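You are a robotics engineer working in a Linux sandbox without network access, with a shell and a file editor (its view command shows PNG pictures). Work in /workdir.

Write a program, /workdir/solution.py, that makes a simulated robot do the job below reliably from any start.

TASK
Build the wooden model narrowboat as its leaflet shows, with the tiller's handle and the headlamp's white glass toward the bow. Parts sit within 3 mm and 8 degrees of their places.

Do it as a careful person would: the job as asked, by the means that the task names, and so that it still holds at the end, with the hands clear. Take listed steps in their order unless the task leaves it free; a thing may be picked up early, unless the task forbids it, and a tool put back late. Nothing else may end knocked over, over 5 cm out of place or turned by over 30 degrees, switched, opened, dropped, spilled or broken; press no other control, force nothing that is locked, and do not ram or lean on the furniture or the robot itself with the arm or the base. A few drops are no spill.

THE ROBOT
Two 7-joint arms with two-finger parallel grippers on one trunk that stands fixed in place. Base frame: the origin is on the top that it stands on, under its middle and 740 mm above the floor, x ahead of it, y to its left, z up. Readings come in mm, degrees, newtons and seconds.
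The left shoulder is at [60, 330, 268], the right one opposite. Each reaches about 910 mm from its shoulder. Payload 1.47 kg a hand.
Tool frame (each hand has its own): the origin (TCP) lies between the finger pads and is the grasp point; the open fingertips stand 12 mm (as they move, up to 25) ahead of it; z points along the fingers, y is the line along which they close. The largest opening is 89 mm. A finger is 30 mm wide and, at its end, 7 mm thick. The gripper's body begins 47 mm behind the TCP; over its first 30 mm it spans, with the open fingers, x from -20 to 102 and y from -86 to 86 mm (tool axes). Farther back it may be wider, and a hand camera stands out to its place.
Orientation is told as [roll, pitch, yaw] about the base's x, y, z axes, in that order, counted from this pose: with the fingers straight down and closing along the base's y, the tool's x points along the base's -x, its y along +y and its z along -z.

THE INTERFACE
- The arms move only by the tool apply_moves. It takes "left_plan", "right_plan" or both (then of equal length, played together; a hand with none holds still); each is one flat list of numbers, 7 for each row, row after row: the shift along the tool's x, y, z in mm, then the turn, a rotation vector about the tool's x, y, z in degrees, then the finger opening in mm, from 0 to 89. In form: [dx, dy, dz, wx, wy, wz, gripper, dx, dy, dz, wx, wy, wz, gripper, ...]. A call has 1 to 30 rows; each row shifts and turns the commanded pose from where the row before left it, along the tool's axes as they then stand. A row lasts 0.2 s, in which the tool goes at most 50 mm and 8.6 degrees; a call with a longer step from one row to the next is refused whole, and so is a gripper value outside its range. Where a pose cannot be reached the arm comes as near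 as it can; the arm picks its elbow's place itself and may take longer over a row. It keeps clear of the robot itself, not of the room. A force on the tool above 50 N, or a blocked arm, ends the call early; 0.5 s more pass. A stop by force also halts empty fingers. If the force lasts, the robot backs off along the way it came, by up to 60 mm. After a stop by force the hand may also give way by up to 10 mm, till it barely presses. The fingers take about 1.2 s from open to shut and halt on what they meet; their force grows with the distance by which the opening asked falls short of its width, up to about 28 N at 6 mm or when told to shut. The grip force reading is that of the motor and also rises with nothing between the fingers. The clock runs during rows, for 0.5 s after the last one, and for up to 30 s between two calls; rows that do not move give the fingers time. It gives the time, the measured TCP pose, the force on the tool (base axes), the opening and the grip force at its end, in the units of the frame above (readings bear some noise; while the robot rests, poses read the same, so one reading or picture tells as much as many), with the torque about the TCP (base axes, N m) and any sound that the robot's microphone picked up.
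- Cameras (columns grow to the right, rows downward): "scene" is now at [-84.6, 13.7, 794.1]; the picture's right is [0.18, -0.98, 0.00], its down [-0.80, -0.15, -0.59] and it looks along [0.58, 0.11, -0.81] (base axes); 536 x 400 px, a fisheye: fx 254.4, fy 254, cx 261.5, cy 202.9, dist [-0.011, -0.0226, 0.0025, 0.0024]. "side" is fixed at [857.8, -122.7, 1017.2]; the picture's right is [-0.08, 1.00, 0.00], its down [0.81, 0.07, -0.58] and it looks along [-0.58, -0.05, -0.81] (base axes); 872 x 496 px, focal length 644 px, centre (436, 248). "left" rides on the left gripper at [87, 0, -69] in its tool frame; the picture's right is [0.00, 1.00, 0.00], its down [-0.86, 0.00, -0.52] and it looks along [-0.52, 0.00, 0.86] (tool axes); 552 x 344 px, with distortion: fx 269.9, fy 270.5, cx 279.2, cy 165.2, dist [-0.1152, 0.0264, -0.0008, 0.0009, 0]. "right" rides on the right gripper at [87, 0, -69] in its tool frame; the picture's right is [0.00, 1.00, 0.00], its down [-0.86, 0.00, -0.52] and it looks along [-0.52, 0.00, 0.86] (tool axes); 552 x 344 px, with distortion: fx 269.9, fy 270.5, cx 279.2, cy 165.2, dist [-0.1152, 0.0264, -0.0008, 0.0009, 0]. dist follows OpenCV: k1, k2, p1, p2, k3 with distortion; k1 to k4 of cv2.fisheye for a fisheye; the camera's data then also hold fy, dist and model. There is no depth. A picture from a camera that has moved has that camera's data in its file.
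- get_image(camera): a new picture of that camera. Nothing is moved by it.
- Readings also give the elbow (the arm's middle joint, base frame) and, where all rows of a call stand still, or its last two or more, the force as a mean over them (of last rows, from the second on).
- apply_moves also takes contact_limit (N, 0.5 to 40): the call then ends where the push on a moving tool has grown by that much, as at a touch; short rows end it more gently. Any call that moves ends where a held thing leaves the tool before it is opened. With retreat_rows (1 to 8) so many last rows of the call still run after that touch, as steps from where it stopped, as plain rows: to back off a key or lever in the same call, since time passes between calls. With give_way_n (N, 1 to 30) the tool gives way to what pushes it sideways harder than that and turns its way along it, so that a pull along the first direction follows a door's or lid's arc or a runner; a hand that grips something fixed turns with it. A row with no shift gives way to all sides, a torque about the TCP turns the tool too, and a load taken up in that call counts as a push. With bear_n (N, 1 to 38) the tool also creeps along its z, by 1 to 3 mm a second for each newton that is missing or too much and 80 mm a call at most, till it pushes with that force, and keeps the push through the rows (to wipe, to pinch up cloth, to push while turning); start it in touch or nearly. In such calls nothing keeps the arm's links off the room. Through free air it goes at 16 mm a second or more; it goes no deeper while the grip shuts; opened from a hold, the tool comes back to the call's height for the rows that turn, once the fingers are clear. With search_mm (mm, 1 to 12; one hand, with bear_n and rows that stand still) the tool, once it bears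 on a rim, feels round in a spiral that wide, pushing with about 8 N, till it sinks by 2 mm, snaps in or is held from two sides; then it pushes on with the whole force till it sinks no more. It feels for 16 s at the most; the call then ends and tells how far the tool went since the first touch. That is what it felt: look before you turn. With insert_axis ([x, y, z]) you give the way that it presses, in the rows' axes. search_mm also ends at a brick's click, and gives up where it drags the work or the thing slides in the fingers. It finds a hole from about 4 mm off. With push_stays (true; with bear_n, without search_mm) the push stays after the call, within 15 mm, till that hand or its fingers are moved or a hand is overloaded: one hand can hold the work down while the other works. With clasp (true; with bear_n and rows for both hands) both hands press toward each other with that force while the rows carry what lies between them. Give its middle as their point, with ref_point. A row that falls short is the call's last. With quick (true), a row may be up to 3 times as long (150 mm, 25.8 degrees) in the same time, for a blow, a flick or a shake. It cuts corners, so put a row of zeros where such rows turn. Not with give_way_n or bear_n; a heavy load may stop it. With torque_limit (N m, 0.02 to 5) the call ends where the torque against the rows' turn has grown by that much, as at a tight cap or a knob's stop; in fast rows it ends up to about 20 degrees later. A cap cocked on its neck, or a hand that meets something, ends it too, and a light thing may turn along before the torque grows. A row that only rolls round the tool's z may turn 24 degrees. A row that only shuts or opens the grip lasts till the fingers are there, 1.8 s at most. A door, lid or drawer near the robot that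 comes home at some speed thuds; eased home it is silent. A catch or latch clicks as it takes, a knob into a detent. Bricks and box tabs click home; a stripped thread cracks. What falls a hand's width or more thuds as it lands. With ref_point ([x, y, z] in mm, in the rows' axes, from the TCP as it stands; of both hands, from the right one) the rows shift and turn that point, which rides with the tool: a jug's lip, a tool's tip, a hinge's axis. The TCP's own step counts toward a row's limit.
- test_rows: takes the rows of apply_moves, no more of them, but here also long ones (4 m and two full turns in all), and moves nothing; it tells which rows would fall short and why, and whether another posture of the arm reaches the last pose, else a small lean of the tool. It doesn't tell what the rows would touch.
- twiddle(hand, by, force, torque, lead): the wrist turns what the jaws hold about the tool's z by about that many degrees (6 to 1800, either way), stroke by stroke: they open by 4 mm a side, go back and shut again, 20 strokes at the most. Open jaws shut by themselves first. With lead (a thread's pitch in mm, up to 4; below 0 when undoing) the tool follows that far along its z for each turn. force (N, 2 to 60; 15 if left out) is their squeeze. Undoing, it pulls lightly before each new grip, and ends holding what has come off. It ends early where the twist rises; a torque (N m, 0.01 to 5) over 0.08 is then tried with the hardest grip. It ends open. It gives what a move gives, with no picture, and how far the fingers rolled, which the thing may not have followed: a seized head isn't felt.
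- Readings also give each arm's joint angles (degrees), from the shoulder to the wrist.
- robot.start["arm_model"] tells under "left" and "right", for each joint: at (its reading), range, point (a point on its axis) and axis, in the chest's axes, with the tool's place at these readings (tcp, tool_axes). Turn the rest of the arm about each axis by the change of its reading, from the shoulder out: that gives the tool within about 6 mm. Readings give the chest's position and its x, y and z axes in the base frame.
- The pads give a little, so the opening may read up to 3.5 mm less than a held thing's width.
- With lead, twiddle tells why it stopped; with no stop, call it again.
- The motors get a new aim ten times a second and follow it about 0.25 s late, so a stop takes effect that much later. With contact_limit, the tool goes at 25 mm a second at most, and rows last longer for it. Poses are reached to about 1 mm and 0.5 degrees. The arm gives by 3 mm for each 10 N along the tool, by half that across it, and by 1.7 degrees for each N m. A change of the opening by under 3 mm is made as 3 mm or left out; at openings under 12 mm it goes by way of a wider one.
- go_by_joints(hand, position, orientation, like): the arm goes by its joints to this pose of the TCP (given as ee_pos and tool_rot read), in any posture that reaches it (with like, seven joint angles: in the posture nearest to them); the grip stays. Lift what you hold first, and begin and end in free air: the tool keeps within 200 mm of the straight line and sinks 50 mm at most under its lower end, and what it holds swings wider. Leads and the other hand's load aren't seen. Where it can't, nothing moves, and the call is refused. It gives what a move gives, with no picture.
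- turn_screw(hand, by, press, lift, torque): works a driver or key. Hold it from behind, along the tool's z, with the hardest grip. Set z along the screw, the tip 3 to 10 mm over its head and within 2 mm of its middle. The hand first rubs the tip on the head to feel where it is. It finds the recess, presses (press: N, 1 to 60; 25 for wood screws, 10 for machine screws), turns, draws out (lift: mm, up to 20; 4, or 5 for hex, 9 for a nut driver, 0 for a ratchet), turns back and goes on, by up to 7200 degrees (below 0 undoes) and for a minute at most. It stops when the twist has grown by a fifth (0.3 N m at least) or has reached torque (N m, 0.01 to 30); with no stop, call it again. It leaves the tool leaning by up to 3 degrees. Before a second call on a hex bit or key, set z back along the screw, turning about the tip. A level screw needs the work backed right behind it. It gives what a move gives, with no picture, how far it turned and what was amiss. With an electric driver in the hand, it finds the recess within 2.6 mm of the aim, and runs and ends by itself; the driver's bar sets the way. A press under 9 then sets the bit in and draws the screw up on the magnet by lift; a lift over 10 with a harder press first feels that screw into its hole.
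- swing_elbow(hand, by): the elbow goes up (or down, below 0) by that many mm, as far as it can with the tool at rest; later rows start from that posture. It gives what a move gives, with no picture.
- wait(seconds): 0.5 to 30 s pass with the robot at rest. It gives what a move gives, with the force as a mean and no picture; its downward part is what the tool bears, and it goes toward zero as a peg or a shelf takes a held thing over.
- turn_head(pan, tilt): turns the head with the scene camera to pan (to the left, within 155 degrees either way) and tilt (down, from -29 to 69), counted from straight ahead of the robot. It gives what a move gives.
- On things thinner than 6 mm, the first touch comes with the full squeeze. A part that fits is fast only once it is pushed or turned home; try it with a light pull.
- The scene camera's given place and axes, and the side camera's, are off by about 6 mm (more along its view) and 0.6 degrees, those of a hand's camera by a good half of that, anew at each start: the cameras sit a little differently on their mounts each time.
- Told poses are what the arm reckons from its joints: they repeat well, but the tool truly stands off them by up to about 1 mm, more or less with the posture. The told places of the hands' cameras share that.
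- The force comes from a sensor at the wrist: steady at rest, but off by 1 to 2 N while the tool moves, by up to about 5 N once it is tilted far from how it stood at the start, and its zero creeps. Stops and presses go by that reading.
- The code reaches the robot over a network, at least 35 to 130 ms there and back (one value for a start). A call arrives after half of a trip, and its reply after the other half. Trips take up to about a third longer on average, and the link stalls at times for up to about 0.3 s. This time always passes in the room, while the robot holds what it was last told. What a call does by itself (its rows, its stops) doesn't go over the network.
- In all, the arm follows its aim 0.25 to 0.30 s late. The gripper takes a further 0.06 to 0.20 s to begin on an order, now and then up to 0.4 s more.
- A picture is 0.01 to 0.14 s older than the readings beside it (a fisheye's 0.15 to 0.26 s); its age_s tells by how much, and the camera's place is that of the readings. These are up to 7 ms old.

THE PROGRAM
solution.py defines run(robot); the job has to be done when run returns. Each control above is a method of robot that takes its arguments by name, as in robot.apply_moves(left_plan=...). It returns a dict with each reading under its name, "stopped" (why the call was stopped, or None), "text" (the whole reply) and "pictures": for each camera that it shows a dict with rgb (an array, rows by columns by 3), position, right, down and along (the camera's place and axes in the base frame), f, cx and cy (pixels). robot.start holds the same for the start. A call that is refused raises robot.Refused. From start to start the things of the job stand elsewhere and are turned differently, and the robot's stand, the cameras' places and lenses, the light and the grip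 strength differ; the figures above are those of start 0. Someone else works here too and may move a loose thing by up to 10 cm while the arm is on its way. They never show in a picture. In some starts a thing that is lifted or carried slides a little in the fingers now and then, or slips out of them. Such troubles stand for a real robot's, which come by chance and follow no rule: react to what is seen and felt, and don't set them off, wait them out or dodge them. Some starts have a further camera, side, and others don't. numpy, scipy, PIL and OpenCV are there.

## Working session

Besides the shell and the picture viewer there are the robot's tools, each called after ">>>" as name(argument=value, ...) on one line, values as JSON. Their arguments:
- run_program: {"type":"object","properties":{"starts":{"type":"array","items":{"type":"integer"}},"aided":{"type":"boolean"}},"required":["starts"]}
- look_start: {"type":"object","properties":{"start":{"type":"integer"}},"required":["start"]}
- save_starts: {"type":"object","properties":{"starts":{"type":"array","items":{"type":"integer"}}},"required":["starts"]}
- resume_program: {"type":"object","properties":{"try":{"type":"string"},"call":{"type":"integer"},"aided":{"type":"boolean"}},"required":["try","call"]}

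Start 0 reads:
time: 0.0
left_ee_pos: [462.3, -22.6, 259.2]
left_tool_rot: [0.0, -0.1, 0.0]
left_contact_force: [0.0, 0.0, 0.0]
left_moment: [0.0, 0.0, 0.0]
left_opening: 88.8
left_grasp_force: 0.0
left_joint angles: [25.1, 12.0, 18.0, 97.6, -3.9, 70.9, -136.0]
left_elbow: [153.2, 269.1, 543.9]
right_ee_pos: [185.6, -710.4, 339.1]
right_tool_rot: [0.1, 0.0, -0.1]
right_contact_force: [0.0, 0.0, 0.0]
right_moment: [0.0, 0.0, 0.0]
right_opening: 88.8
right_grasp_force: 0.0
right_joint angles: [-68.0, -15.1, -3.1, 114.4, -0.9, 80.8, 109.2]
right_elbow: [48.0, -307.0, 565.0]
chest position: [0.1, 0.0, 268.0]
chest axes: [[1.0, 0.0, 0.0], [0.0, 1.0, 0.0], [0.0, 0.0, 1.0]]
head pan, tilt: [10.3, 54.0]
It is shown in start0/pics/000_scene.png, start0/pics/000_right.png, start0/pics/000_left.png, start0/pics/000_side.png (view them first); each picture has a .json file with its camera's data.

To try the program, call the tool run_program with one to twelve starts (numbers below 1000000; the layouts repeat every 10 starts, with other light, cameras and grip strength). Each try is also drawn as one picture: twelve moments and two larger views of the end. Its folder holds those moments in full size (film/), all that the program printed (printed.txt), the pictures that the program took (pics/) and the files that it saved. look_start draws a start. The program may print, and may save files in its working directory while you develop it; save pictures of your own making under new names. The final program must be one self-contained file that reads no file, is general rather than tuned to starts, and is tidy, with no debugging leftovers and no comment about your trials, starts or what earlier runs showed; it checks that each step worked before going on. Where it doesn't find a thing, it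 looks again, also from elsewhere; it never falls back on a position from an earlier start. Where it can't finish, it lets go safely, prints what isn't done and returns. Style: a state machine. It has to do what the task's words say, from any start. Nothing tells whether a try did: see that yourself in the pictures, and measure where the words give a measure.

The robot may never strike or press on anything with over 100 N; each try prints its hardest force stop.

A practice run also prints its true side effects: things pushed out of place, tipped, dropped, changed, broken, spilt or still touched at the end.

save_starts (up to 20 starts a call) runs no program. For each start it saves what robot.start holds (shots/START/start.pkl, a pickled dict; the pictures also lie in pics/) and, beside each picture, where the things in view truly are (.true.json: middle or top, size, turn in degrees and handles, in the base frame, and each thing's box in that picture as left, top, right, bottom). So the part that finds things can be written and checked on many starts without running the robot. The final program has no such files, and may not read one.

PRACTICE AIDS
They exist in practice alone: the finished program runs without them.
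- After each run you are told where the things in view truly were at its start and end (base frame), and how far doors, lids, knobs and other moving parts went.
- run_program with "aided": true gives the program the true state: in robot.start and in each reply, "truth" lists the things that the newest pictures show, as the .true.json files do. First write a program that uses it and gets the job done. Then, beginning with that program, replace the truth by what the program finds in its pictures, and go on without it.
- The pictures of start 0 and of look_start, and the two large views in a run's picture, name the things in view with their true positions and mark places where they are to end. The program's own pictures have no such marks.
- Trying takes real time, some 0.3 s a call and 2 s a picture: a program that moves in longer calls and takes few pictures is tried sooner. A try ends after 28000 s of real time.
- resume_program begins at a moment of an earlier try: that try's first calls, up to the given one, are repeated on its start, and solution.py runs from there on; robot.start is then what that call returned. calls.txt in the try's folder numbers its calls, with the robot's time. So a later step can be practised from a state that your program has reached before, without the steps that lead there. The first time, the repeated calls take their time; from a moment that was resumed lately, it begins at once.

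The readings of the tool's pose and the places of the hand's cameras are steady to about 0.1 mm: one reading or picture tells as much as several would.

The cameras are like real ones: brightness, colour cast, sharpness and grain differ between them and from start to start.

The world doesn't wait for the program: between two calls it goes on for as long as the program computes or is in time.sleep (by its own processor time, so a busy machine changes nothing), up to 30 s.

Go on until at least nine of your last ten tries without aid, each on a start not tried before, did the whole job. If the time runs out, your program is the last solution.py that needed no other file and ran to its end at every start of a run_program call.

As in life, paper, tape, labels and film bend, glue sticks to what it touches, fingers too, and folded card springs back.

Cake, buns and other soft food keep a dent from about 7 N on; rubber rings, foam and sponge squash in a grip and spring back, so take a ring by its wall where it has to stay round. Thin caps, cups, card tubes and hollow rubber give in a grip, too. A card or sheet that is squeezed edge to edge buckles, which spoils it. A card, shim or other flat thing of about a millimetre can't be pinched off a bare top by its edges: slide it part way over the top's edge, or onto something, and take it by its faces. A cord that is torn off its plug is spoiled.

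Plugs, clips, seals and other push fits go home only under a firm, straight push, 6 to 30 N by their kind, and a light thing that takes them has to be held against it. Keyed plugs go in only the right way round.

```bash
cd /workdir; ls -laR . | head -60; cat start0/pics/*.json; python3 -c "import cv2, scipy, numpy; print(cv2.__version__, scipy.__version__, numpy.__version__)"; nproc; free -g
```

```text
.:
total 16
drwxr-xr-x  4 agent agent 4096 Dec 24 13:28 .
drwxr-xr-x 22 root  root  4096 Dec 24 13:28 ..
drwxr-xr-x  2 agent agent 4096 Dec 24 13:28 pics
drwxr-xr-x  3 agent agent 4096 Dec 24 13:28 start0

./pics:
total 8
drwxr-xr-x 2 agent agent 4096 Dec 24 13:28 .
drwxr-xr-x 4 agent agent 4096 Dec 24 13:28 ..

./start0:
total 12
drwxr-xr-x 3 agent agent 4096 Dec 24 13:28 .
drwxr-xr-x 4 agent agent 4096 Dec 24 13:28 ..
drwxr-xr-x 2 agent agent 4096 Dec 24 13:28 pics

./start0/pics:
total 1584
drwxr-xr-x 2 agent agent   4096 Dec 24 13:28 .
drwxr-xr-x 3 agent agent   4096 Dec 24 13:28 ..
-rw-r--r-- 1 agent agent    268 Jan  1  1970 000_left.json
-rw-r--r-- 1 agent agent 269049 Jan  1  1970 000_left.png
-rw-r--r-- 1 agent agent    271 Jan  1  1970 000_right.json
-rw-r--r-- 1 agent agent 300089 Jan  1  1970 000_right.png
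-rw-r--r-- 1 agent agent    268 Jan  1  1970 000_scene.json
-rw-r--r-- 1 agent agent 355079 Jan  1  1970 000_scene.png
-rw-r--r-- 1 agent agent    197 Jan  1  1970 000_side.json
-rw-r--r-- 1 agent agent 663773 Jan  1  1970 000_side.png
{"position": [376.0, -23.1, 328.4], "right": [0.0007, 1.0, 0.0005], "down": [0.8546, -0.0009, 0.5193], "along": [0.5193, 0.0, -0.8546], "f": 269.9, "cx": 279.2, "cy": 165.2, "fy": 270.5, "dist": [-0.1152, 0.0264, -0.0008, 0.0009, 0], "model": "radial", "age_s": 0.076}{"position": [98.8, -709.9, 408.6], "right": [0.0025, 1.0, 0.0021], "down": [0.8557, -0.0032, 0.5175], "along": [0.5175, 0.0005, -0.8557], "f": 269.9, "cx": 279.2, "cy": 165.2, "fy": 270.5, "dist": [-0.1152, 0.0264, -0.0008, 0.0009, 0], "model": "radial", "age_s": 0.069}{"position": [-84.6, 13.7, 794.1], "right": [0.1794, -0.9838, 0.0], "down": [-0.796, -0.1452, -0.5876], "along": [0.5781, 0.1054, -0.8091], "f": 254.4, "cx": 261.5, "cy": 202.9, "fy": 254.0, "dist": [-0.011, -0.0226, 0.0025, 0.0024], "model": "fisheye", "age_s": 0.17}{"position": [857.8, -122.7, 1017.2], "right": [-0.0845, 0.9964, 0.0], "down": [0.8084, 0.0686, -0.5846], "along": [-0.5825, -0.0494, -0.8113], "f": 644.1, "cx": 436.0, "cy": 248.0, "age_s": 0.086}4.12.0 1.16.1 2.3.5
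2
               total        used        free      shared  buff/cache   available
Mem:               3           0           3           0           0           3
Swap:              0           0           0
```

View /workdir/start0/pics/000_scene.png

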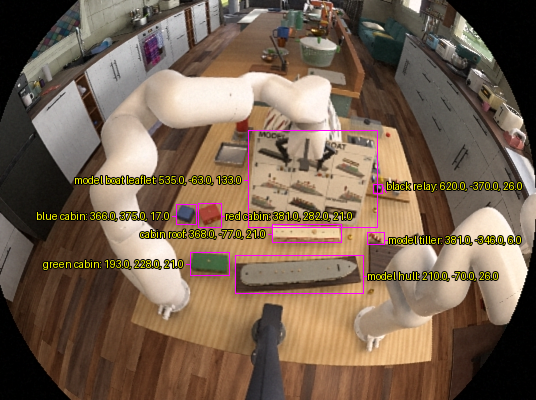

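View /workdir/start0/pics/000_side.png

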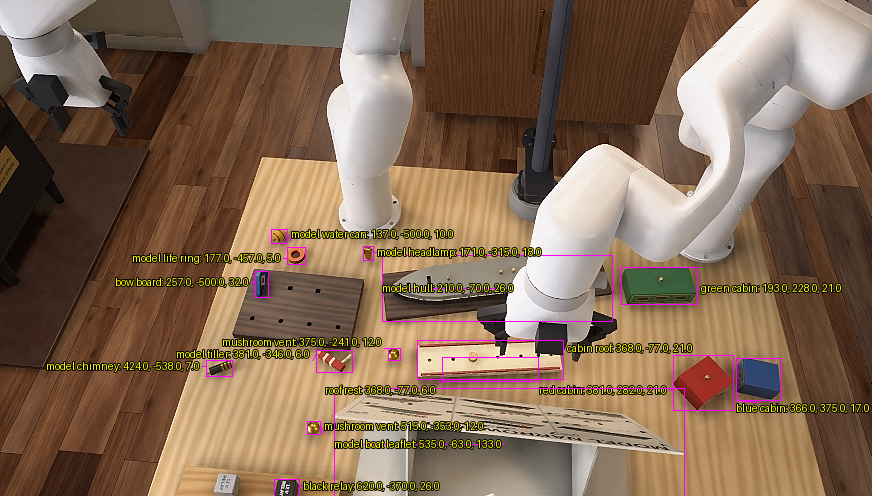

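View /workdir/start0/pics/000_left.png

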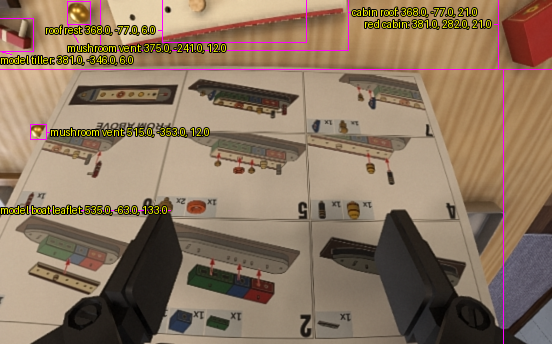

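View /workdir/start0/pics/000_right.png

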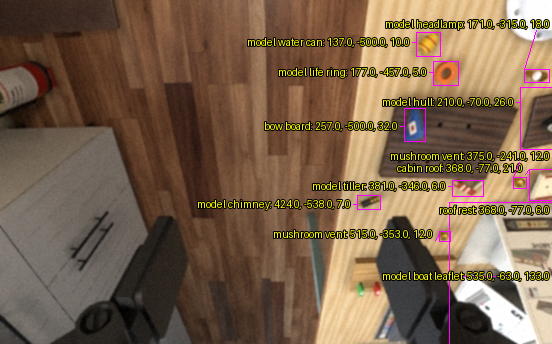

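>>> save_starts(starts=[0,1,2,3,4,5,6,7,8,9,10,11,12,13,14,15,16,17,18,19])

```text
shots/0: start.pkl, pics/000_scene.true.json, pics/000_right.true.json, pics/000_left.true.json, pics/000_side.true.json
shots/1: start.pkl, pics/000_scene.true.json, pics/000_right.true.json, pics/000_left.true.json, pics/000_side.true.json
shots/2: start.pkl, pics/000_scene.true.json, pics/000_right.true.json, pics/000_left.true.json, pics/000_side.true.json
shots/3: start.pkl, pics/000_scene.true.json, pics/000_right.true.json, pics/000_left.true.json, pics/000_side.true.json
shots/4: start.pkl, pics/000_scene.true.json, pics/000_right.true.json, pics/000_left.true.json, pics/000_side.true.json
shots/5: start.pkl, pics/000_scene.true.json, pics/000_right.true.json, pics/000_left.true.json, pics/000_side.true.json
shots/6: start.pkl, pics/000_scene.true.json, pics/000_right.true.json, pics/000_left.true.json, pics/000_side.true.json
shots/7: start.pkl, pics/000_scene.true.json, pics/000_right.true.json, pics/000_left.true.json, pics/000_side.true.json
shots/8: start.pkl, pics/000_scene.true.json, pics/000_right.true.json, pics/000_left.true.json, pics/000_side.true.json
shots/9: start.pkl, pics/000_scene.true.json, pics/000_right.true.json, pics/000_left.true.json, pics/000_side.true.json
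shots/10: start.pkl, pics/000_scene.true.json, pics/000_right.true.json, pics/000_left.true.json, pics/000_side.true.json
shots/11: start.pkl, pics/000_scene.true.json, pics/000_right.true.json, pics/000_left.true.json, pics/000_side.true.json
shots/12: start.pkl, pics/000_scene.true.json, pics/000_right.true.json, pics/000_left.true.json, pics/000_side.true.json
shots/13: start.pkl, pics/000_scene.true.json, pics/000_right.true.json, pics/000_left.true.json, pics/000_side.true.json
shots/14: start.pkl, pics/000_scene.true.json, pics/000_right.true.json, pics/000_left.true.json, pics/000_side.true.json
shots/15: start.pkl, pics/000_scene.true.json, pics/000_right.true.json, pics/000_left.true.json, pics/000_side.true.json
shots/16: start.pkl, pics/000_scene.true.json, pics/000_right.true.json, pics/000_left.true.json, pics/000_side.true.json
shots/17: start.pkl, pics/000_scene.true.json, pics/000_right.true.json, pics/000_left.true.json, pics/000_side.true.json
shots/18: start.pkl, pics/000_scene.true.json, pics/000_right.true.json, pics/000_left.true.json, pics/000_side.true.json
shots/19: start.pkl, pics/000_scene.true.json, pics/000_right.true.json, pics/000_left.true.json, pics/000_side.true.json
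```

```bash
cd /workdir; ls -R shots/0; cat shots/0/pics/000_side.true.json; echo; python3 -c "
import pickle
d=pickle.load(open('shots/0/start.pkl','rb'))
for k,v in d.items():
    if k=='pictures':
        for c,p in v.items(): print(c,{a:(b if a!='rgb' else b.shape) for a,b in p.items()})
    else: print(k,repr(v))
"
```

```text
shots/0:
pics
start.pkl

shots/0/pics:
000_left.json
000_left.png
000_left.true.json
000_right.json
000_right.png
000_right.true.json
000_scene.json
000_scene.png
000_scene.true.json
000_side.json
000_side.png
000_side.true.json
{"time_s": 0.0, "things": [{"name": "model hull", "centre": [210.0, -70.0, 26.0], "size": [420.0, 100.0, 51.0], "yaw": -77.0, "tilt": 0, "foot_top_z": [0.0, 51.0], "box": [382, 255, 612, 321]}, {"name": "red cabin", "centre": [381.0, 282.0, 21.0], "size": [70.0, 56.0, 42.0], "yaw": 128.0, "tilt": 0, "foot_top_z": [0.0, 42.0], "box": [673, 355, 733, 410]}, {"name": "blue cabin", "centre": [366.0, 375.0, 17.0], "size": [50.0, 56.0, 34.0], "yaw": -8.0, "tilt": 0, "foot_top_z": [0.0, 34.0], "box": [736, 358, 780, 400]}, {"name": "green cabin", "centre": [193.0, 228.0, 21.0], "size": [119.0, 56.0, 42.0], "yaw": 97.0, "tilt": 0, "foot_top_z": [0.0, 42.0], "box": [621, 267, 697, 304]}, {"name": "cabin roof", "centre": [368.0, -77.0, 21.0], "size": [245.0, 58.0, 17.0], "yaw": -82.0, "tilt": 0, "foot_top_z": [12.0, 29.0], "box": [417, 340, 563, 379]}, {"name": "model chimney", "centre": [424.0, -538.0, 7.0], "size": [14.0, 14.0, 44.0], "yaw": 30.0, "tilt": 90, "foot_top_z": [-1.0, 15.0], "box": [206, 360, 232, 376]}, {"name": "model water can", "centre": [137.0, -500.0, 10.0], "size": [21.0, 21.0, 34.0], "yaw": 63.0, "tilt": 92, "foot_top_z": [-2.0, 23.0], "box": [271, 229, 287, 243]}, {"name": "mushroom vent", "centre": [375.0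, -241.0, 12.0], "size": [20.0, 20.0, 23.0], "yaw": -156.0, "tilt": 0, "foot_top_z": [0.0, 23.0], "box": [388, 348, 400, 360]}, {"name": "mushroom vent", "centre": [515.0, -353.0, 12.0], "size": [20.0, 20.0, 23.0], "yaw": 147.0, "tilt": 0, "foot_top_z": [0.0, 23.0], "box": [307, 421, 320, 434]}, {"name": "model life ring", "centre": [177.0, -457.0, 5.0], "size": [33.0, 33.0, 9.0], "yaw": 163.0, "tilt": 0, "foot_top_z": [0.0, 9.0], "box": [287, 247, 305, 264]}, {"name": "model tiller", "centre": [381.0, -346.0, 6.0], "size": [34.0, 12.0, 59.0], "yaw": 152.0, "tilt": 90, "foot_top_z": [0.0, 12.0], "box": [316, 350, 352, 372]}, {"name": "bow board", "centre": [257.0, -500.0, 32.0], "size": [8.0, 52.0, 49.0], "yaw": -91.0, "tilt": 0, "foot_top_z": [7.0, 56.0], "box": [255, 271, 268, 297]}, {"name": "model headlamp", "centre": [171.0, -315.0, 18.0], "size": [15.0, 16.0, 36.0], "yaw": -96.0, "tilt": 0, "foot_top_z": [0.0, 36.0], "box": [363, 246, 373, 260]}, {"name": "model boat leaflet", "centre": [535.0, -63.0, 133.0], "size": [420.0, 193.0, 265.0], "yaw": -91.0, "tilt": 0, "foot_top_z": [0.0, 265.0], "box": [334, 388, 684, 496]}, {"name": "roof rest", "centre": [368.0, -77.0, 6.0], "size": [162.0, 60.0, 12.0], "yaw": -82.0, "tilt": 0, "foot_top_z": [0.0, 12.0], "box": [442, 357, 538, 381]}, {"name": "black relay", "centre": [620.0, -370.0, 26.0], "size": [28.0, 28.0, 37.0], "yaw": 0.0, "tilt": 0, "foot_top_z": [7.0, 44.0], "box": [274, 479, 299, 496]}]}
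stopped None
text 'time: 0.0\nleft_ee_pos: [462.3, -22.6, 259.2]\nleft_tool_rot: [0.0, -0.1, 0.0]\nleft_contact_force: [0.0, 0.0, 0.0]\nleft_moment: [0.0, 0.0, 0.0]\nleft_opening: 88.8\nleft_grasp_force: 0.0\nleft_joint angles: [25.1, 12.0, 18.0, 97.6, -3.9, 70.9, -136.0]\nleft_elbow: [153.2, 269.1, 543.9]\nright_ee_pos: [185.6, -710.4, 339.1]\nright_tool_rot: [0.1, 0.0, -0.1]\nright_contact_force: [0.0, 0.0, 0.0]\nright_moment: [0.0, 0.0, 0.0]\nright_opening: 88.8\nright_grasp_force: 0.0\nright_joint angles: [-68.0, -15.1, -3.1, 114.4, -0.9, 80.8, 109.2]\nright_elbow: [48.0, -307.0, 565.0]\nchest position: [0.1, 0.0, 268.0]\nchest axes: [[1.0, 0.0, 0.0], [0.0, 1.0, 0.0], [0.0, 0.0, 1.0]]\nhead pan, tilt: [10.3, 54.0]'
time 0.0
left_ee_pos [462.3, -22.6, 259.2]
left_tool_rot [0.0, -0.1, 0.0]
left_contact_force [0.0, 0.0, 0.0]
left_moment [0.0, 0.0, 0.0]
left_opening 88.8
left_grasp_force 0.0
left_joint angles [25.1, 12.0, 18.0, 97.6, -3.9, 70.9, -136.0]
left_elbow [153.2, 269.1, 543.9]
right_ee_pos [185.6, -710.4, 339.1]
right_tool_rot [0.1, 0.0, -0.1]
right_contact_force [0.0, 0.0, 0.0]
right_moment [0.0, 0.0, 0.0]
right_opening 88.8
right_grasp_force 0.0
right_joint angles [-68.0, -15.1, -3.1, 114.4, -0.9, 80.8, 109.2]
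right_elbow [48.0, -307.0, 565.0]
chest position [0.1, 0.0, 268.0]
chest axes [[1.0, 0.0, 0.0], [0.0, 1.0, 0.0], [0.0, 0.0, 1.0]]
head pan, tilt [10.3, 54.0]
scene {'position': array([-84.6,  13.7, 794.1]), 'right': array([ 0.1794, -0.9838,  0.    ]), 'down': array([-0.796 , -0.1452, -0.5876]), 'along': array([ 0.5781,  0.1054, -0.8091]), 'f': 254.4, 'cx': 261.5, 'cy': 202.9, 'fy': 254.0, 'dist': array([-0.011 , -0.0226,  0.0025,  0.0024]), 'model': 'fisheye', 'age_s': 0.17, 'rgb': (400, 536, 3)}
right {'position': array([  98.8, -709.9,  408.6]), 'right': array([0.0025, 1.    , 0.0021]), 'down': array([ 0.8557, -0.0032,  0.5175]), 'along': array([ 5.175e-01,  5.000e-04, -8.557e-01]), 'f': 269.9, 'cx': 279.2, 'cy': 165.2, 'fy': 270.5, 'dist': array([-0.1152,  0.0264, -0.0008,  0.0009,  0.    ]), 'model': 'radial', 'age_s': 0.069, 'rgb': (344, 552, 3)}
left {'position': array([376. , -23.1, 328.4]), 'right': array([7.e-04, 1.e+00, 5.e-04]), 'down': array([ 0.8546, -0.0009,  0.5193]), 'along': array([ 0.5193,  0.    , -0.8546]), 'f': 269.9, 'cx': 279.2, 'cy': 165.2, 'fy': 270.5, 'dist': array([-0.1152,  0.0264, -0.0008,  0.0009,  0.    ]), 'model': 'radial', 'age_s': 0.076, 'rgb': (344, 552, 3)}
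side {'position': array([ 857.8, -122.7, 1017.2]), 'right': array([-0.0845,  0.9964,  0.    ]), 'down': array([ 0.8084,  0.0686, -0.5846]), 'along': array([-0.5825, -0.0494, -0.8113]), 'f': 644.1, 'cx': 436.0, 'cy': 248.0, 'age_s': 0.086, 'rgb': (496, 872, 3)}
arm_model {'left': {'at': [25.07, 12.01, 18.01, 97.6, -3.92, 70.93, -136.03], 'range': [[-175.0, 175.0], [-116.0, 118.0], [-175.0, 175.0], [-3.0, 181.0], [-175.0, 175.0], [-95.0, 178.0], [-175.0, 175.0]], 'point': [[60.0, 330.0, 0.0], [60.0, 330.0, 0.0], [115.2, 304.2, 286.6], [152.6, 268.8, 276.2], [407.4, 30.2, 237.9], [407.4, 30.2, 237.9], [462.2, -22.6, 141.0]], 'axis': [[0.0, 0.0, -1.0], [0.4237, 0.9058, 0.0], [-0.1884, 0.0882, -0.9781], [0.6769, 0.7333, -0.0643], [-0.6804, 0.6566, 0.3255], [0.6945, 0.7195, 0.0004], [-0.0012, 0.0006, 1.0]], 'slides': [False, False, False, False, False, False, False], 'tcp': [462.4, -22.7, -8.8], 'tool_axes': [[-1.0, 0.0003, -0.0012], [0.0003, 1.0, -0.0006], [0.0012, -0.0006, -1.0]]}, 'right': {'at': [-68.05, -15.11, -3.15, 114.36, -0.85, 80.82, 109.18], 'range': [[-175.0, 175.0], [-116.0, 118.0], [-175.0, 175.0], [-3.0, 181.0], [-175.0, 175.0], [-95.0, 178.0], [-175.0, 175.0]], 'point': [[60.0, -330.0, 0.0], [60.0, -330.0, 0.0], [31.4, -259.2, 282.9], [47.7, -307.2, 296.6], [161.0, -638.9, 317.9], [161.0, -638.9, 317.9], [185.7, -710.6, 220.8]], 'axis': [[0.0, 0.0, 1.0], [0.9275, 0.3738, 0.0], [-0.0975, 0.2418, 0.9654], [0.9459, 0.3241, 0.0143], [0.3221, -0.9329, -0.1611], [0.9452, 0.3264, -0.0004], [-0.0009, 0.0013, -1.0]], 'slides': [False, False, False, False, False, False, False], 'tcp': [185.6, -710.4, 71.0], 'tool_axes': [[-1.0, 0.0022, 0.0009], [0.0022, 1.0, 0.0013], [-0.0009, 0.0013, -1.0]]}}
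```

```bash
cd /workdir; mkdir -p v; cat > sheet.py <<'E'
import sys, cv2, numpy as np
def sheet(files,out,cols,scale=1.0,labels=None):
    ims=[cv2.imread(f) if isinstance(f,str) else f for f in files]
    h=max(i.shape[0] for i in ims); w=max(i.shape[1] for i in ims)
    rows=(len(ims)+cols-1)//cols
    S=np.zeros((rows*h,cols*w,3),np.uint8)
    for k,i in enumerate(ims):
        i=i.copy()
        lab=labels[k] if labels else (files[k][-28:] if isinstance(files[k],str) else '')
        cv2.putText(i,lab,(4,14),0,0.45,(0,255,255),1)
        S[k//cols*h:k//cols*h+i.shape[0],k%cols*w:k%cols*w+i.shape[1]]=i
    if scale!=1: S=cv2.resize(S,None,fx=scale,fy=scale,interpolation=cv2.INTER_CUBIC if scale>1 else cv2.INTER_AREA)
    cv2.imwrite(out,S)
if __name__=='__main__':
    sheet(sys.argv[4:],sys.argv[1],int(sys.argv[2]),float(sys.argv[3]))
E
python3 sheet.py v/a.png 3 1 shots/{1,2,3,4,5,6,7,8,9}/pics/000_scene.png
python3 - <<'E'
import json,glob,pickle
for s in range(20):
    T={}
    for f in glob.glob(f'shots/{s}/pics/*.true.json'):
        for t in json.load(open(f))['things']:
            T[(t['name'],tuple(t['centre']))]=t
    d=pickle.load(open(f'shots/{s}/start.pkl','rb'))
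    print('START',s,d['left_ee_pos'],d['right_ee_pos'],d['head pan, tilt'],list(d['pictures']),d['chest position'])
    if s<11:
      for k in sorted(T):
        t=T[k]; print('   ',t['name'],[int(x) for x in t['centre']],[int(x) for x in t['size']],int(t['yaw']),t['tilt'],{a:b for a,b in t.items() if a not in('name','centre','size','yaw','tilt','box','foot_top_z')} or '')
E
```

```text
START 0 [462.3, -22.6, 259.2] [185.6, -710.4, 339.1] [10.3, 54.0] ['scene', 'right', 'left', 'side'] [0.1, 0.0, 268.0]
    black relay [620, -370, 26] [28, 28, 37] 0 0 
    blue cabin [366, 375, 17] [50, 56, 34] -8 0 
    bow board [257, -500, 32] [8, 52, 49] -91 0 
    cabin roof [368, -77, 21] [245, 58, 17] -82 0 
    green cabin [193, 228, 21] [119, 56, 42] 97 0 
    model boat leaflet [535, -63, 133] [420, 193, 265] -91 0 
    model chimney [424, -538, 7] [14, 14, 44] 30 90 
    model headlamp [171, -315, 18] [15, 16, 36] -96 0 
    model hull [210, -70, 26] [420, 100, 51] -77 0 
    model life ring [177, -457, 5] [33, 33, 9] 163 0 
    model tiller [381, -346, 6] [34, 12, 59] 152 90 
    model water can [137, -500, 10] [21, 21, 34] 63 92 
    mushroom vent [375, -241, 12] [20, 20, 23] -156 0 
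    mushroom vent [515, -353, 12] [20, 20, 23] 147 0 
    red cabin [381, 282, 21] [70, 56, 42] 128 0 
    roof rest [368, -77, 6] [162, 60, 12] -82 0 
START 1 [343.8, 186.9, 342.2] [426.4, -180.8, 277.2] [7.4, 52.3] ['scene', 'right', 'left', 'side'] [-0.0, 0.0, 268.3]
    black relay [570, -220, 26] [28, 28, 37] 0 0 
    blue cabin [282, 543, 17] [50, 56, 34] -70 0 
    bow board [207, -379, 32] [8, 52, 49] -92 0 
    cabin roof [322, 109, 21] [245, 58, 17] 87 0 
    green cabin [229, 377, 21] [119, 56, 42] -15 0 
    grey relay [570, -310, 26] [28, 28, 37] 0 0 
    model boat leaflet [489, 127, 133] [420, 193, 265] -92 0 
    model chimney [97, -151, 7] [14, 14, 44] 116 90 
    model headlamp [110, -41, 18] [15, 16, 36] 164 0 
    model hull [205, 80, 26] [420, 100, 51] -90 0 
    model life ring [330, -410, 5] [33, 33, 9] 158 0 
    model tiller [367, -281, 6] [34, 12, 59] 168 90 
    model water can [322, -56, 10] [21, 21, 34] -78 92 
    mushroom vent [58, -229, 12] [20, 20, 23] -53 0 
    mushroom vent [372, -215, 12] [20, 20, 23] -169 0 
    red cabin [408, 454, 21] [70, 56, 42] -66 0 
START 2 [384.8, -71.9, 319.3] [68.0, -730.1, 295.0] [-6.4, 51.2] ['scene', 'right', 'left', 'side'] [0.1, -0.2, 267.9]
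    blue cabin [117, -11, 17] [50, 56, 34] -24 0 
    bow board [255, -503, 32] [8, 52, 49] -90 0 
    cabin roof [376, -31, 21] [245, 58, 17] -86 0 
    green cabin [212, 222, 21] [119, 56, 42] -92 0 
    model boat leaflet [543, -50, 133] [420, 193, 265] -91 0 
    model chimney [104, -197, 7] [14, 14, 44] -145 90 
    model headlamp [123, -568, 18] [15, 16, 36] 8 0 
    model hull [264, -89, 26] [420, 100, 51] -91 0 
    model life ring [420, -318, 5] [33, 33, 9] -89 0 
    model tiller [265, -587, 6] [34, 12, 59] 173 90 
    model water can [345, -296, 10] [21, 21, 34] -167 92 
    mushroom vent [159, -467, 12] [20, 20, 23] -51 0 
    mushroom vent [174, -398, 12] [20, 20, 23] 112 0 
    red cabin [445, 209, 21] [70, 56, 42] -177 0 
    roof rest [376, -31, 6] [162, 60, 12] -86 0 
START 3 [377.3, 102.0, 353.1] [375.2, -271.5, 340.7] [8.9, 61.9] ['scene', 'right', 'left', 'side'] [-0.0, 0.1, 268.1]
    blue cabin [394, 355, 17] [50, 56, 34] 5 0 
    bow board [255, -403, 32] [8, 52, 49] -90 0 
    cabin roof [357, 16, 21] [245, 58, 17] -85 0 
    green cabin [518, 343, 21] [119, 56, 42] -83 0 
    model boat leaflet [526, 38, 133] [420, 193, 265] -92 0 
    model chimney [126, 91, 7] [14, 14, 44] -35 90 
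    model headlamp [83, -133, 18] [15, 16, 36] 80 0 
    model hull [245, 16, 26] [420, 100, 51] -90 0 
    model life ring [182, -284, 5] [33, 33, 9] -169 0 
    model tiller [348, -187, 6] [34, 12, 59] -154 90 
    model water can [459, -222, 10] [21, 21, 34] -149 92 
    mushroom vent [388, -147, 12] [20, 20, 23] 55 0 
    mushroom vent [421, -265, 12] [20, 20, 23] -6 0 
    peg board [290, -325, 8] [210, 140, 16] -90 0 
    red cabin [104, 174, 21] [70, 56, 42] -101 0 
    roof rest [357, 16, 6] [162, 60, 12] -85 0 
START 4 [390.3, 38.7, 300.6] [428.4, -414.6, 280.2] [4.3, 49.8] ['scene', 'right', 'left', 'side'] [0.1, -0.2, 268.1]
    blue cabin [283, 466, 17] [50, 56, 34] 102 0 
    bow board [162, -416, 32] [8, 52, 49] -104 0 
    cabin roof [389, 68, 21] [245, 58, 17] -86 0 
    green cabin [253, 339, 21] [119, 56, 42] 158 0 
    grey relay [620, -360, 26] [28, 28, 37] 0 0 
    model boat leaflet [547, 44, 133] [420, 193, 265] -90 0 
    model chimney [99, -64, 7] [14, 14, 44] 63 90 
    model headlamp [382, -215, 18] [15, 16, 36] -153 0 
    model hull [256, 29, 26] [420, 100, 51] -90 0 
    model life ring [310, -328, 5] [33, 33, 9] 50 0 
    model tiller [460, -235, 6] [34, 12, 59] 176 90 
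    model water can [408, -383, 10] [21, 21, 34] -41 92 
    mushroom vent [135, -9, 12] [20, 20, 23] -157 0 
    mushroom vent [387, -144, 12] [20, 20, 23] 20 0 
    red cabin [481, 340, 21] [70, 56, 42] 77 0 
    roof rest [389, 68, 6] [162, 60, 12] -86 0 
START 5 [395.6, 240.9, 314.4] [384.5, -75.2, 299.5] [0.7, 68.8] ['scene', 'right', 'left', 'side'] [-0.1, -0.0, 268.0]
    black relay [620, -170, 26] [28, 28, 37] 0 0 
    blue cabin [354, 367, 17] [50, 56, 34] -3 0 
    bow board [255, -303, 32] [8, 52, 49] -90 0 
    cabin roof [379, 137, 21] [245, 58, 17] -87 0 
    green cabin [204, 464, 21] [119, 56, 42] -147 0 
    model boat leaflet [528, 140, 133] [420, 193, 265] -89 0 
    model chimney [438, -181, 7] [14, 14, 44] -54 90 
    model headlamp [384, -52, 18] [15, 16, 36] -93 0 
    model hull [245, 113, 26] [420, 100, 51] -93 0 
    model life ring [241, -182, 21] [33, 33, 9] -177 0 
    model tiller [522, -153, 6] [34, 12, 59] 47 90 
    model water can [84, -128, 10] [21, 21, 34] 81 92 
    mushroom vent [497, -288, 12] [20, 20, 23] 9 0 
    peg board [290, -225, 8] [210, 140, 16] -90 0 
    red cabin [405, 516, 21] [70, 56, 42] 45 0 
    roof rest [379, 137, 6] [162, 60, 12] -87 0 
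START 6 [385.2, -68.9, 319.7] [461.8, -480.3, 357.0] [-6.5, 68.8] ['scene', 'right', 'left', 'side'] [-0.1, -0.1, 268.2]
    blue cabin [224, 403, 17] [50, 56, 34] -101 0 
    bow board [255, -503, 32] [8, 52, 49] -90 0 
    cabin roof [369, -33, 21] [245, 58, 17] -92 0 
    green cabin [275, 256, 21] [119, 56, 42] -36 0 
    grey relay [620, -460, 26] [28, 28, 37] 0 0 
    model boat leaflet [531, -22, 133] [420, 193, 265] -90 0 
    model chimney [411, -426, 7] [14, 14, 44] 66 90 
    model headlamp [172, -461, 18] [15, 16, 36] -152 0 
    model hull [255, -70, 26] [420, 100, 51] -90 0 
    model life ring [367, -444, 15] [33, 33, 9] 85 48 
    model tiller [403, -288, 6] [34, 12, 59] 81 90 
    model water can [523, -311, 10] [21, 21, 34] -152 92 
    mushroom vent [45, -476, 12] [20, 20, 23] 81 0 
    mushroom vent [477, -459, 12] [20, 20, 23] -146 0 
    red cabin [124, 88, 21] [70, 56, 42] -46 0 
    roof rest [369, -33, 6] [162, 60, 12] -92 0 
START 7 [459.5, 57.0, 272.0] [354.4, -297.3, 325.5] [-11.7, 68.8] ['scene', 'right', 'left', 'side'] [0.0, 0.1, 268.2]
    blue cabin [465, 478, 17] [50, 56, 34] -59 0 
    bow board [229, -441, 32] [8, 52, 49] -86 0 
    cabin roof [367, 62, 21] [245, 58, 17] -92 0 
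    green cabin [207, 373, 21] [119, 56, 42] 109 0 
    model boat leaflet [534, 34, 133] [420, 193, 265] -92 0 
    model chimney [403, -146, 7] [14, 14, 44] -126 90 
    model headlamp [475, -215, 18] [15, 16, 36] 39 0 
    model hull [224, 27, 26] [420, 100, 51] -93 0 
    model life ring [396, -466, 5] [33, 33, 9] -127 0 
    model tiller [390, -258, 6] [34, 12, 59] 129 90 
    model water can [296, -140, 10] [21, 21, 34] 101 92 
    mushroom vent [87, -160, 12] [20, 20, 23] -63 0 
    mushroom vent [494, -330, 12] [20, 20, 23] 108 0 
    peg board [259, -360, 8] [210, 140, 16] -86 0 
    red cabin [462, 328, 21] [70, 56, 42] -78 0 
    roof rest [367, 62, 6] [162, 60, 12] -92 0 
START 8 [435.5, 256.8, 251.9] [505.8, -106.7, 254.8] [21.3, 56.9] ['scene', 'right', 'left', 'side'] [0.1, -0.0, 268.1]
    black relay [620, -170, 26] [28, 28, 37] 0 0 
    blue cabin [343, 479, 17] [50, 56, 34] 27 0 
    bow board [257, -287, 32] [8, 52, 49] -92 0 
    cabin roof [372, 137, 21] [245, 58, 17] -89 0 
    green cabin [136, 507, 21] [119, 56, 42] 78 0 
    large orange fuse [674, -115, 23] [10, 29, 34] -90 0 
    model boat leaflet [541, 151, 133] [420, 193, 265] -91 0 
    model chimney [546, -305, 7] [14, 14, 44] -52 90 
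    model headlamp [88, -234, 18] [15, 16, 36] 120 0 
    model hull [269, 189, 26] [420, 100, 51] -89 0 
    model life ring [184, -230, 5] [33, 33, 9] -154 0 
    model tiller [227, -44, 6] [34, 12, 59] -113 90 
    model water can [488, -176, 10] [21, 21, 34] 137 92 
    mushroom vent [161, -283, 12] [20, 20, 23] 82 0 
    mushroom vent [406, -153, 12] [20, 20, 23] 50 0 
    red cabin [63, 129, 21] [70, 56, 42] -58 0 
START 9 [462.4, 2.7, 297.8] [376.9, -397.0, 312.4] [-32.8, 68.3] ['scene', 'right', 'left', 'side'] [-0.1, 0.1, 268.0]
    blue cabin [76, 204, 17] [50, 56, 34] 38 0 
    bow board [179, -446, 32] [8, 52, 49] -87 0 
    cabin roof [330, -19, 21] [245, 58, 17] -92 0 
    green cabin [382, 304, 21] [119, 56, 42] -46 0 
    grey relay [570, -410, 26] [28, 28, 37] 0 0 
    model boat leaflet [483, -7, 133] [420, 193, 265] -88 0 
    model chimney [106, -80, 7] [14, 14, 44] 135 90 
    model headlamp [376, -380, 18] [15, 16, 36] 88 0 
    model hull [205, -20, 26] [420, 100, 51] -90 0 
    model life ring [289, -181, 5] [33, 33, 9] 108 0 
    model tiller [105, -217, 6] [34, 12, 59] 85 90 
    model water can [351, -330, 10] [21, 21, 34] -108 92 
    mushroom vent [322, -267, 12] [20, 20, 23] -142 0 
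    mushroom vent [384, -478, 12] [20, 20, 23] -173 0 
    red cabin [246, 258, 21] [70, 56, 42] -45 0 
    roof rest [330, -19, 6] [162, 60, 12] -92 0 
START 10 [387.1, -57.3, 338.9] [186.5, -710.0, 337.6] [-23.6, 63.6] ['scene', 'right', 'left', 'side'] [0.0, 0.1, 267.8]
    blue cabin [366, 375, 17] [50, 56, 34] -8 0 
    bow board [257, -500, 32] [8, 52, 49] -91 0 
    cabin roof [368, -77, 21] [245, 58, 17] -82 0 
    green cabin [193, 228, 21] [119, 56, 42] 97 0 
    model boat leaflet [535, -63, 133] [420, 193, 265] -91 0 
    model chimney [424, -538, 7] [14, 14, 44] 30 90 
    model headlamp [171, -315, 18] [15, 16, 36] -96 0 
    model hull [210, -70, 26] [420, 100, 51] -77 0 
    model life ring [177, -457, 5] [33, 33, 9] 163 0 
    model tiller [381, -346, 6] [34, 12, 59] 152 90 
    model water can [137, -500, 10] [21, 21, 34] 63 92 
    mushroom vent [375, -241, 12] [20, 20, 23] -156 0 
    mushroom vent [515, -353, 12] [20, 20, 23] 147 0 
    red cabin [381, 282, 21] [70, 56, 42] 128 0 
    roof rest [368, -77, 6] [162, 60, 12] -82 0 
START 11 [423.9, 185.6, 270.4] [465.3, -183.9, 272.6] [22.5, 68.8] ['scene', 'right', 'left', 'side'] [0.2, 0.1, 267.9]
START 12 [462.6, -15.3, 272.8] [68.3, -729.8, 309.0] [-39.2, 66.5] ['scene', 'right', 'left', 'side'] [-0.1, -0.2, 268.0]
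START 13 [383.6, 78.2, 310.7] [392.6, -244.5, 279.1] [-21.8, 66.5] ['scene', 'right', 'left', 'side'] [-0.0, -0.1, 267.8]
START 14 [455.4, 83.2, 263.8] [414.6, -337.0, 258.1] [-9.1, 65.0] ['scene', 'right', 'left', 'side'] [0.0, -0.1, 268.1]
START 15 [392.5, 245.3, 277.2] [454.9, -88.4, 259.8] [-0.1, 68.8] ['scene', 'right', 'left', 'side'] [0.1, 0.1, 267.9]
START 16 [462.9, -10.1, 263.0] [396.6, -476.2, 353.4] [-11.5, 68.8] ['scene', 'right', 'left', 'side'] [-0.0, 0.0, 267.9]
START 17 [456.3, 77.6, 263.8] [374.8, -271.0, 320.1] [-22.5, 56.9] ['scene', 'right', 'left', 'side'] [0.1, 0.1, 267.9]
START 18 [400.2, 231.8, 310.0] [380.8, -92.8, 289.2] [9.8, 60.7] ['scene', 'right', 'left', 'side'] [-0.2, -0.0, 267.8]
START 19 [388.9, 44.3, 322.2] [373.7, -378.7, 344.9] [-25.9, 68.8] ['scene', 'right', 'left', 'side'] [-0.0, -0.0, 268.1]
```

View /workdir/v/a.png

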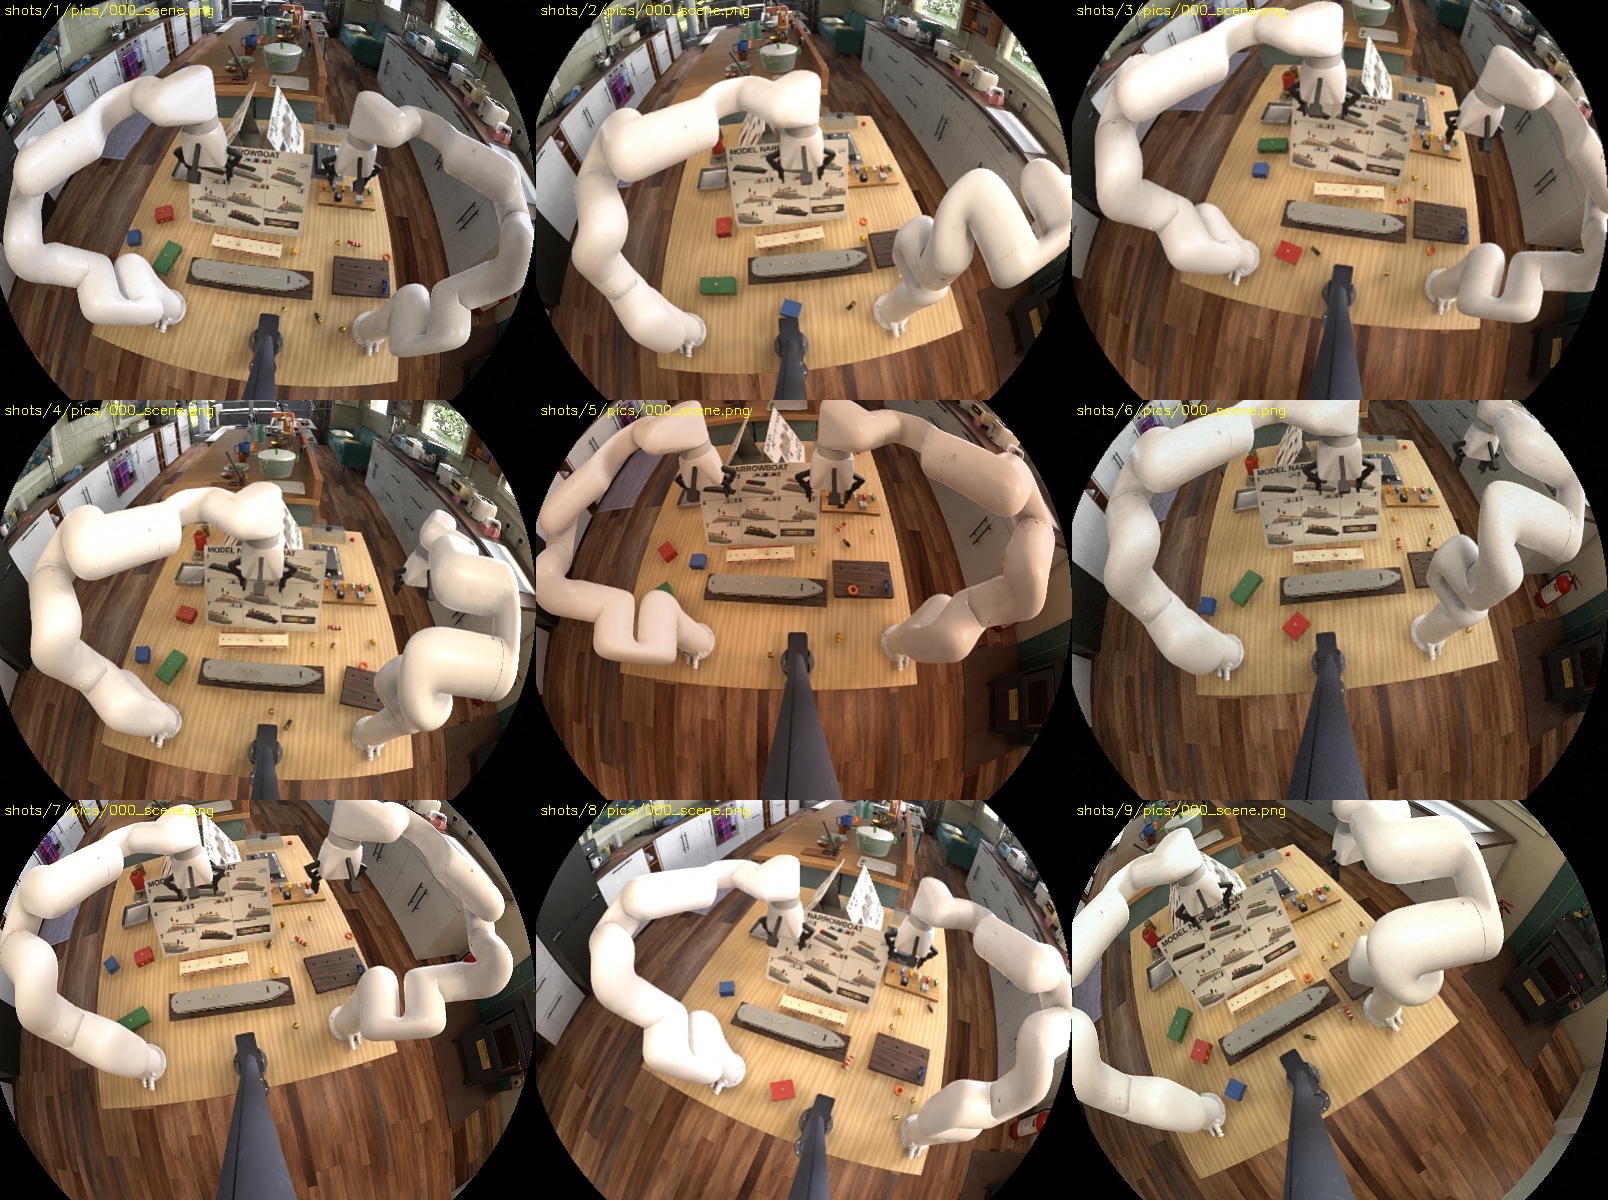

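>>> look_start(start=1)

```text
time: 0.0
left_ee_pos: [343.8, 186.9, 342.2]
left_tool_rot: [0.0, 0.0, -0.1]
left_contact_force: [0.0, 0.0, 0.0]
left_moment: [0.0, 0.0, 0.0]
left_opening: 88.8
left_grasp_force: 0.1
left_joint angles: [52.4, -33.4, -18.5, 126.6, -10.0, 85.5, -142.4]
left_elbow: [-0.0, 435.0, 540.1]
right_ee_pos: [426.4, -180.8, 277.2]
right_tool_rot: [0.1, -0.1, -0.1]
right_contact_force: [0.0, 0.0, 0.0]
right_moment: [0.0, 0.0, 0.0]
right_opening: 88.8
right_grasp_force: 0.0
right_joint angles: [81.8, -26.9, -50.2, 124.4, -21.1, 74.6, -139.3]
right_elbow: [84.9, -436.9, 544.1]
chest position: [-0.0, 0.0, 268.3]
chest axes: [[1.0, 0.0, 0.0], [0.0, 1.0, 0.0], [0.0, 0.0, 1.0]]
head pan, tilt: [7.4, 52.3]
pictures: runs/002_start1/pics/000_scene.png, runs/002_start1/pics/000_right.png, runs/002_start1/pics/000_left.png, runs/002_start1/pics/000_side.png
```

```bash
cd /workdir; python3 sheet.py v/a.png 3 1 shots/{1,2,3,4,5,6,7,8,9,10,13,15}/pics/000_left.png
```

```text
(no output)
```

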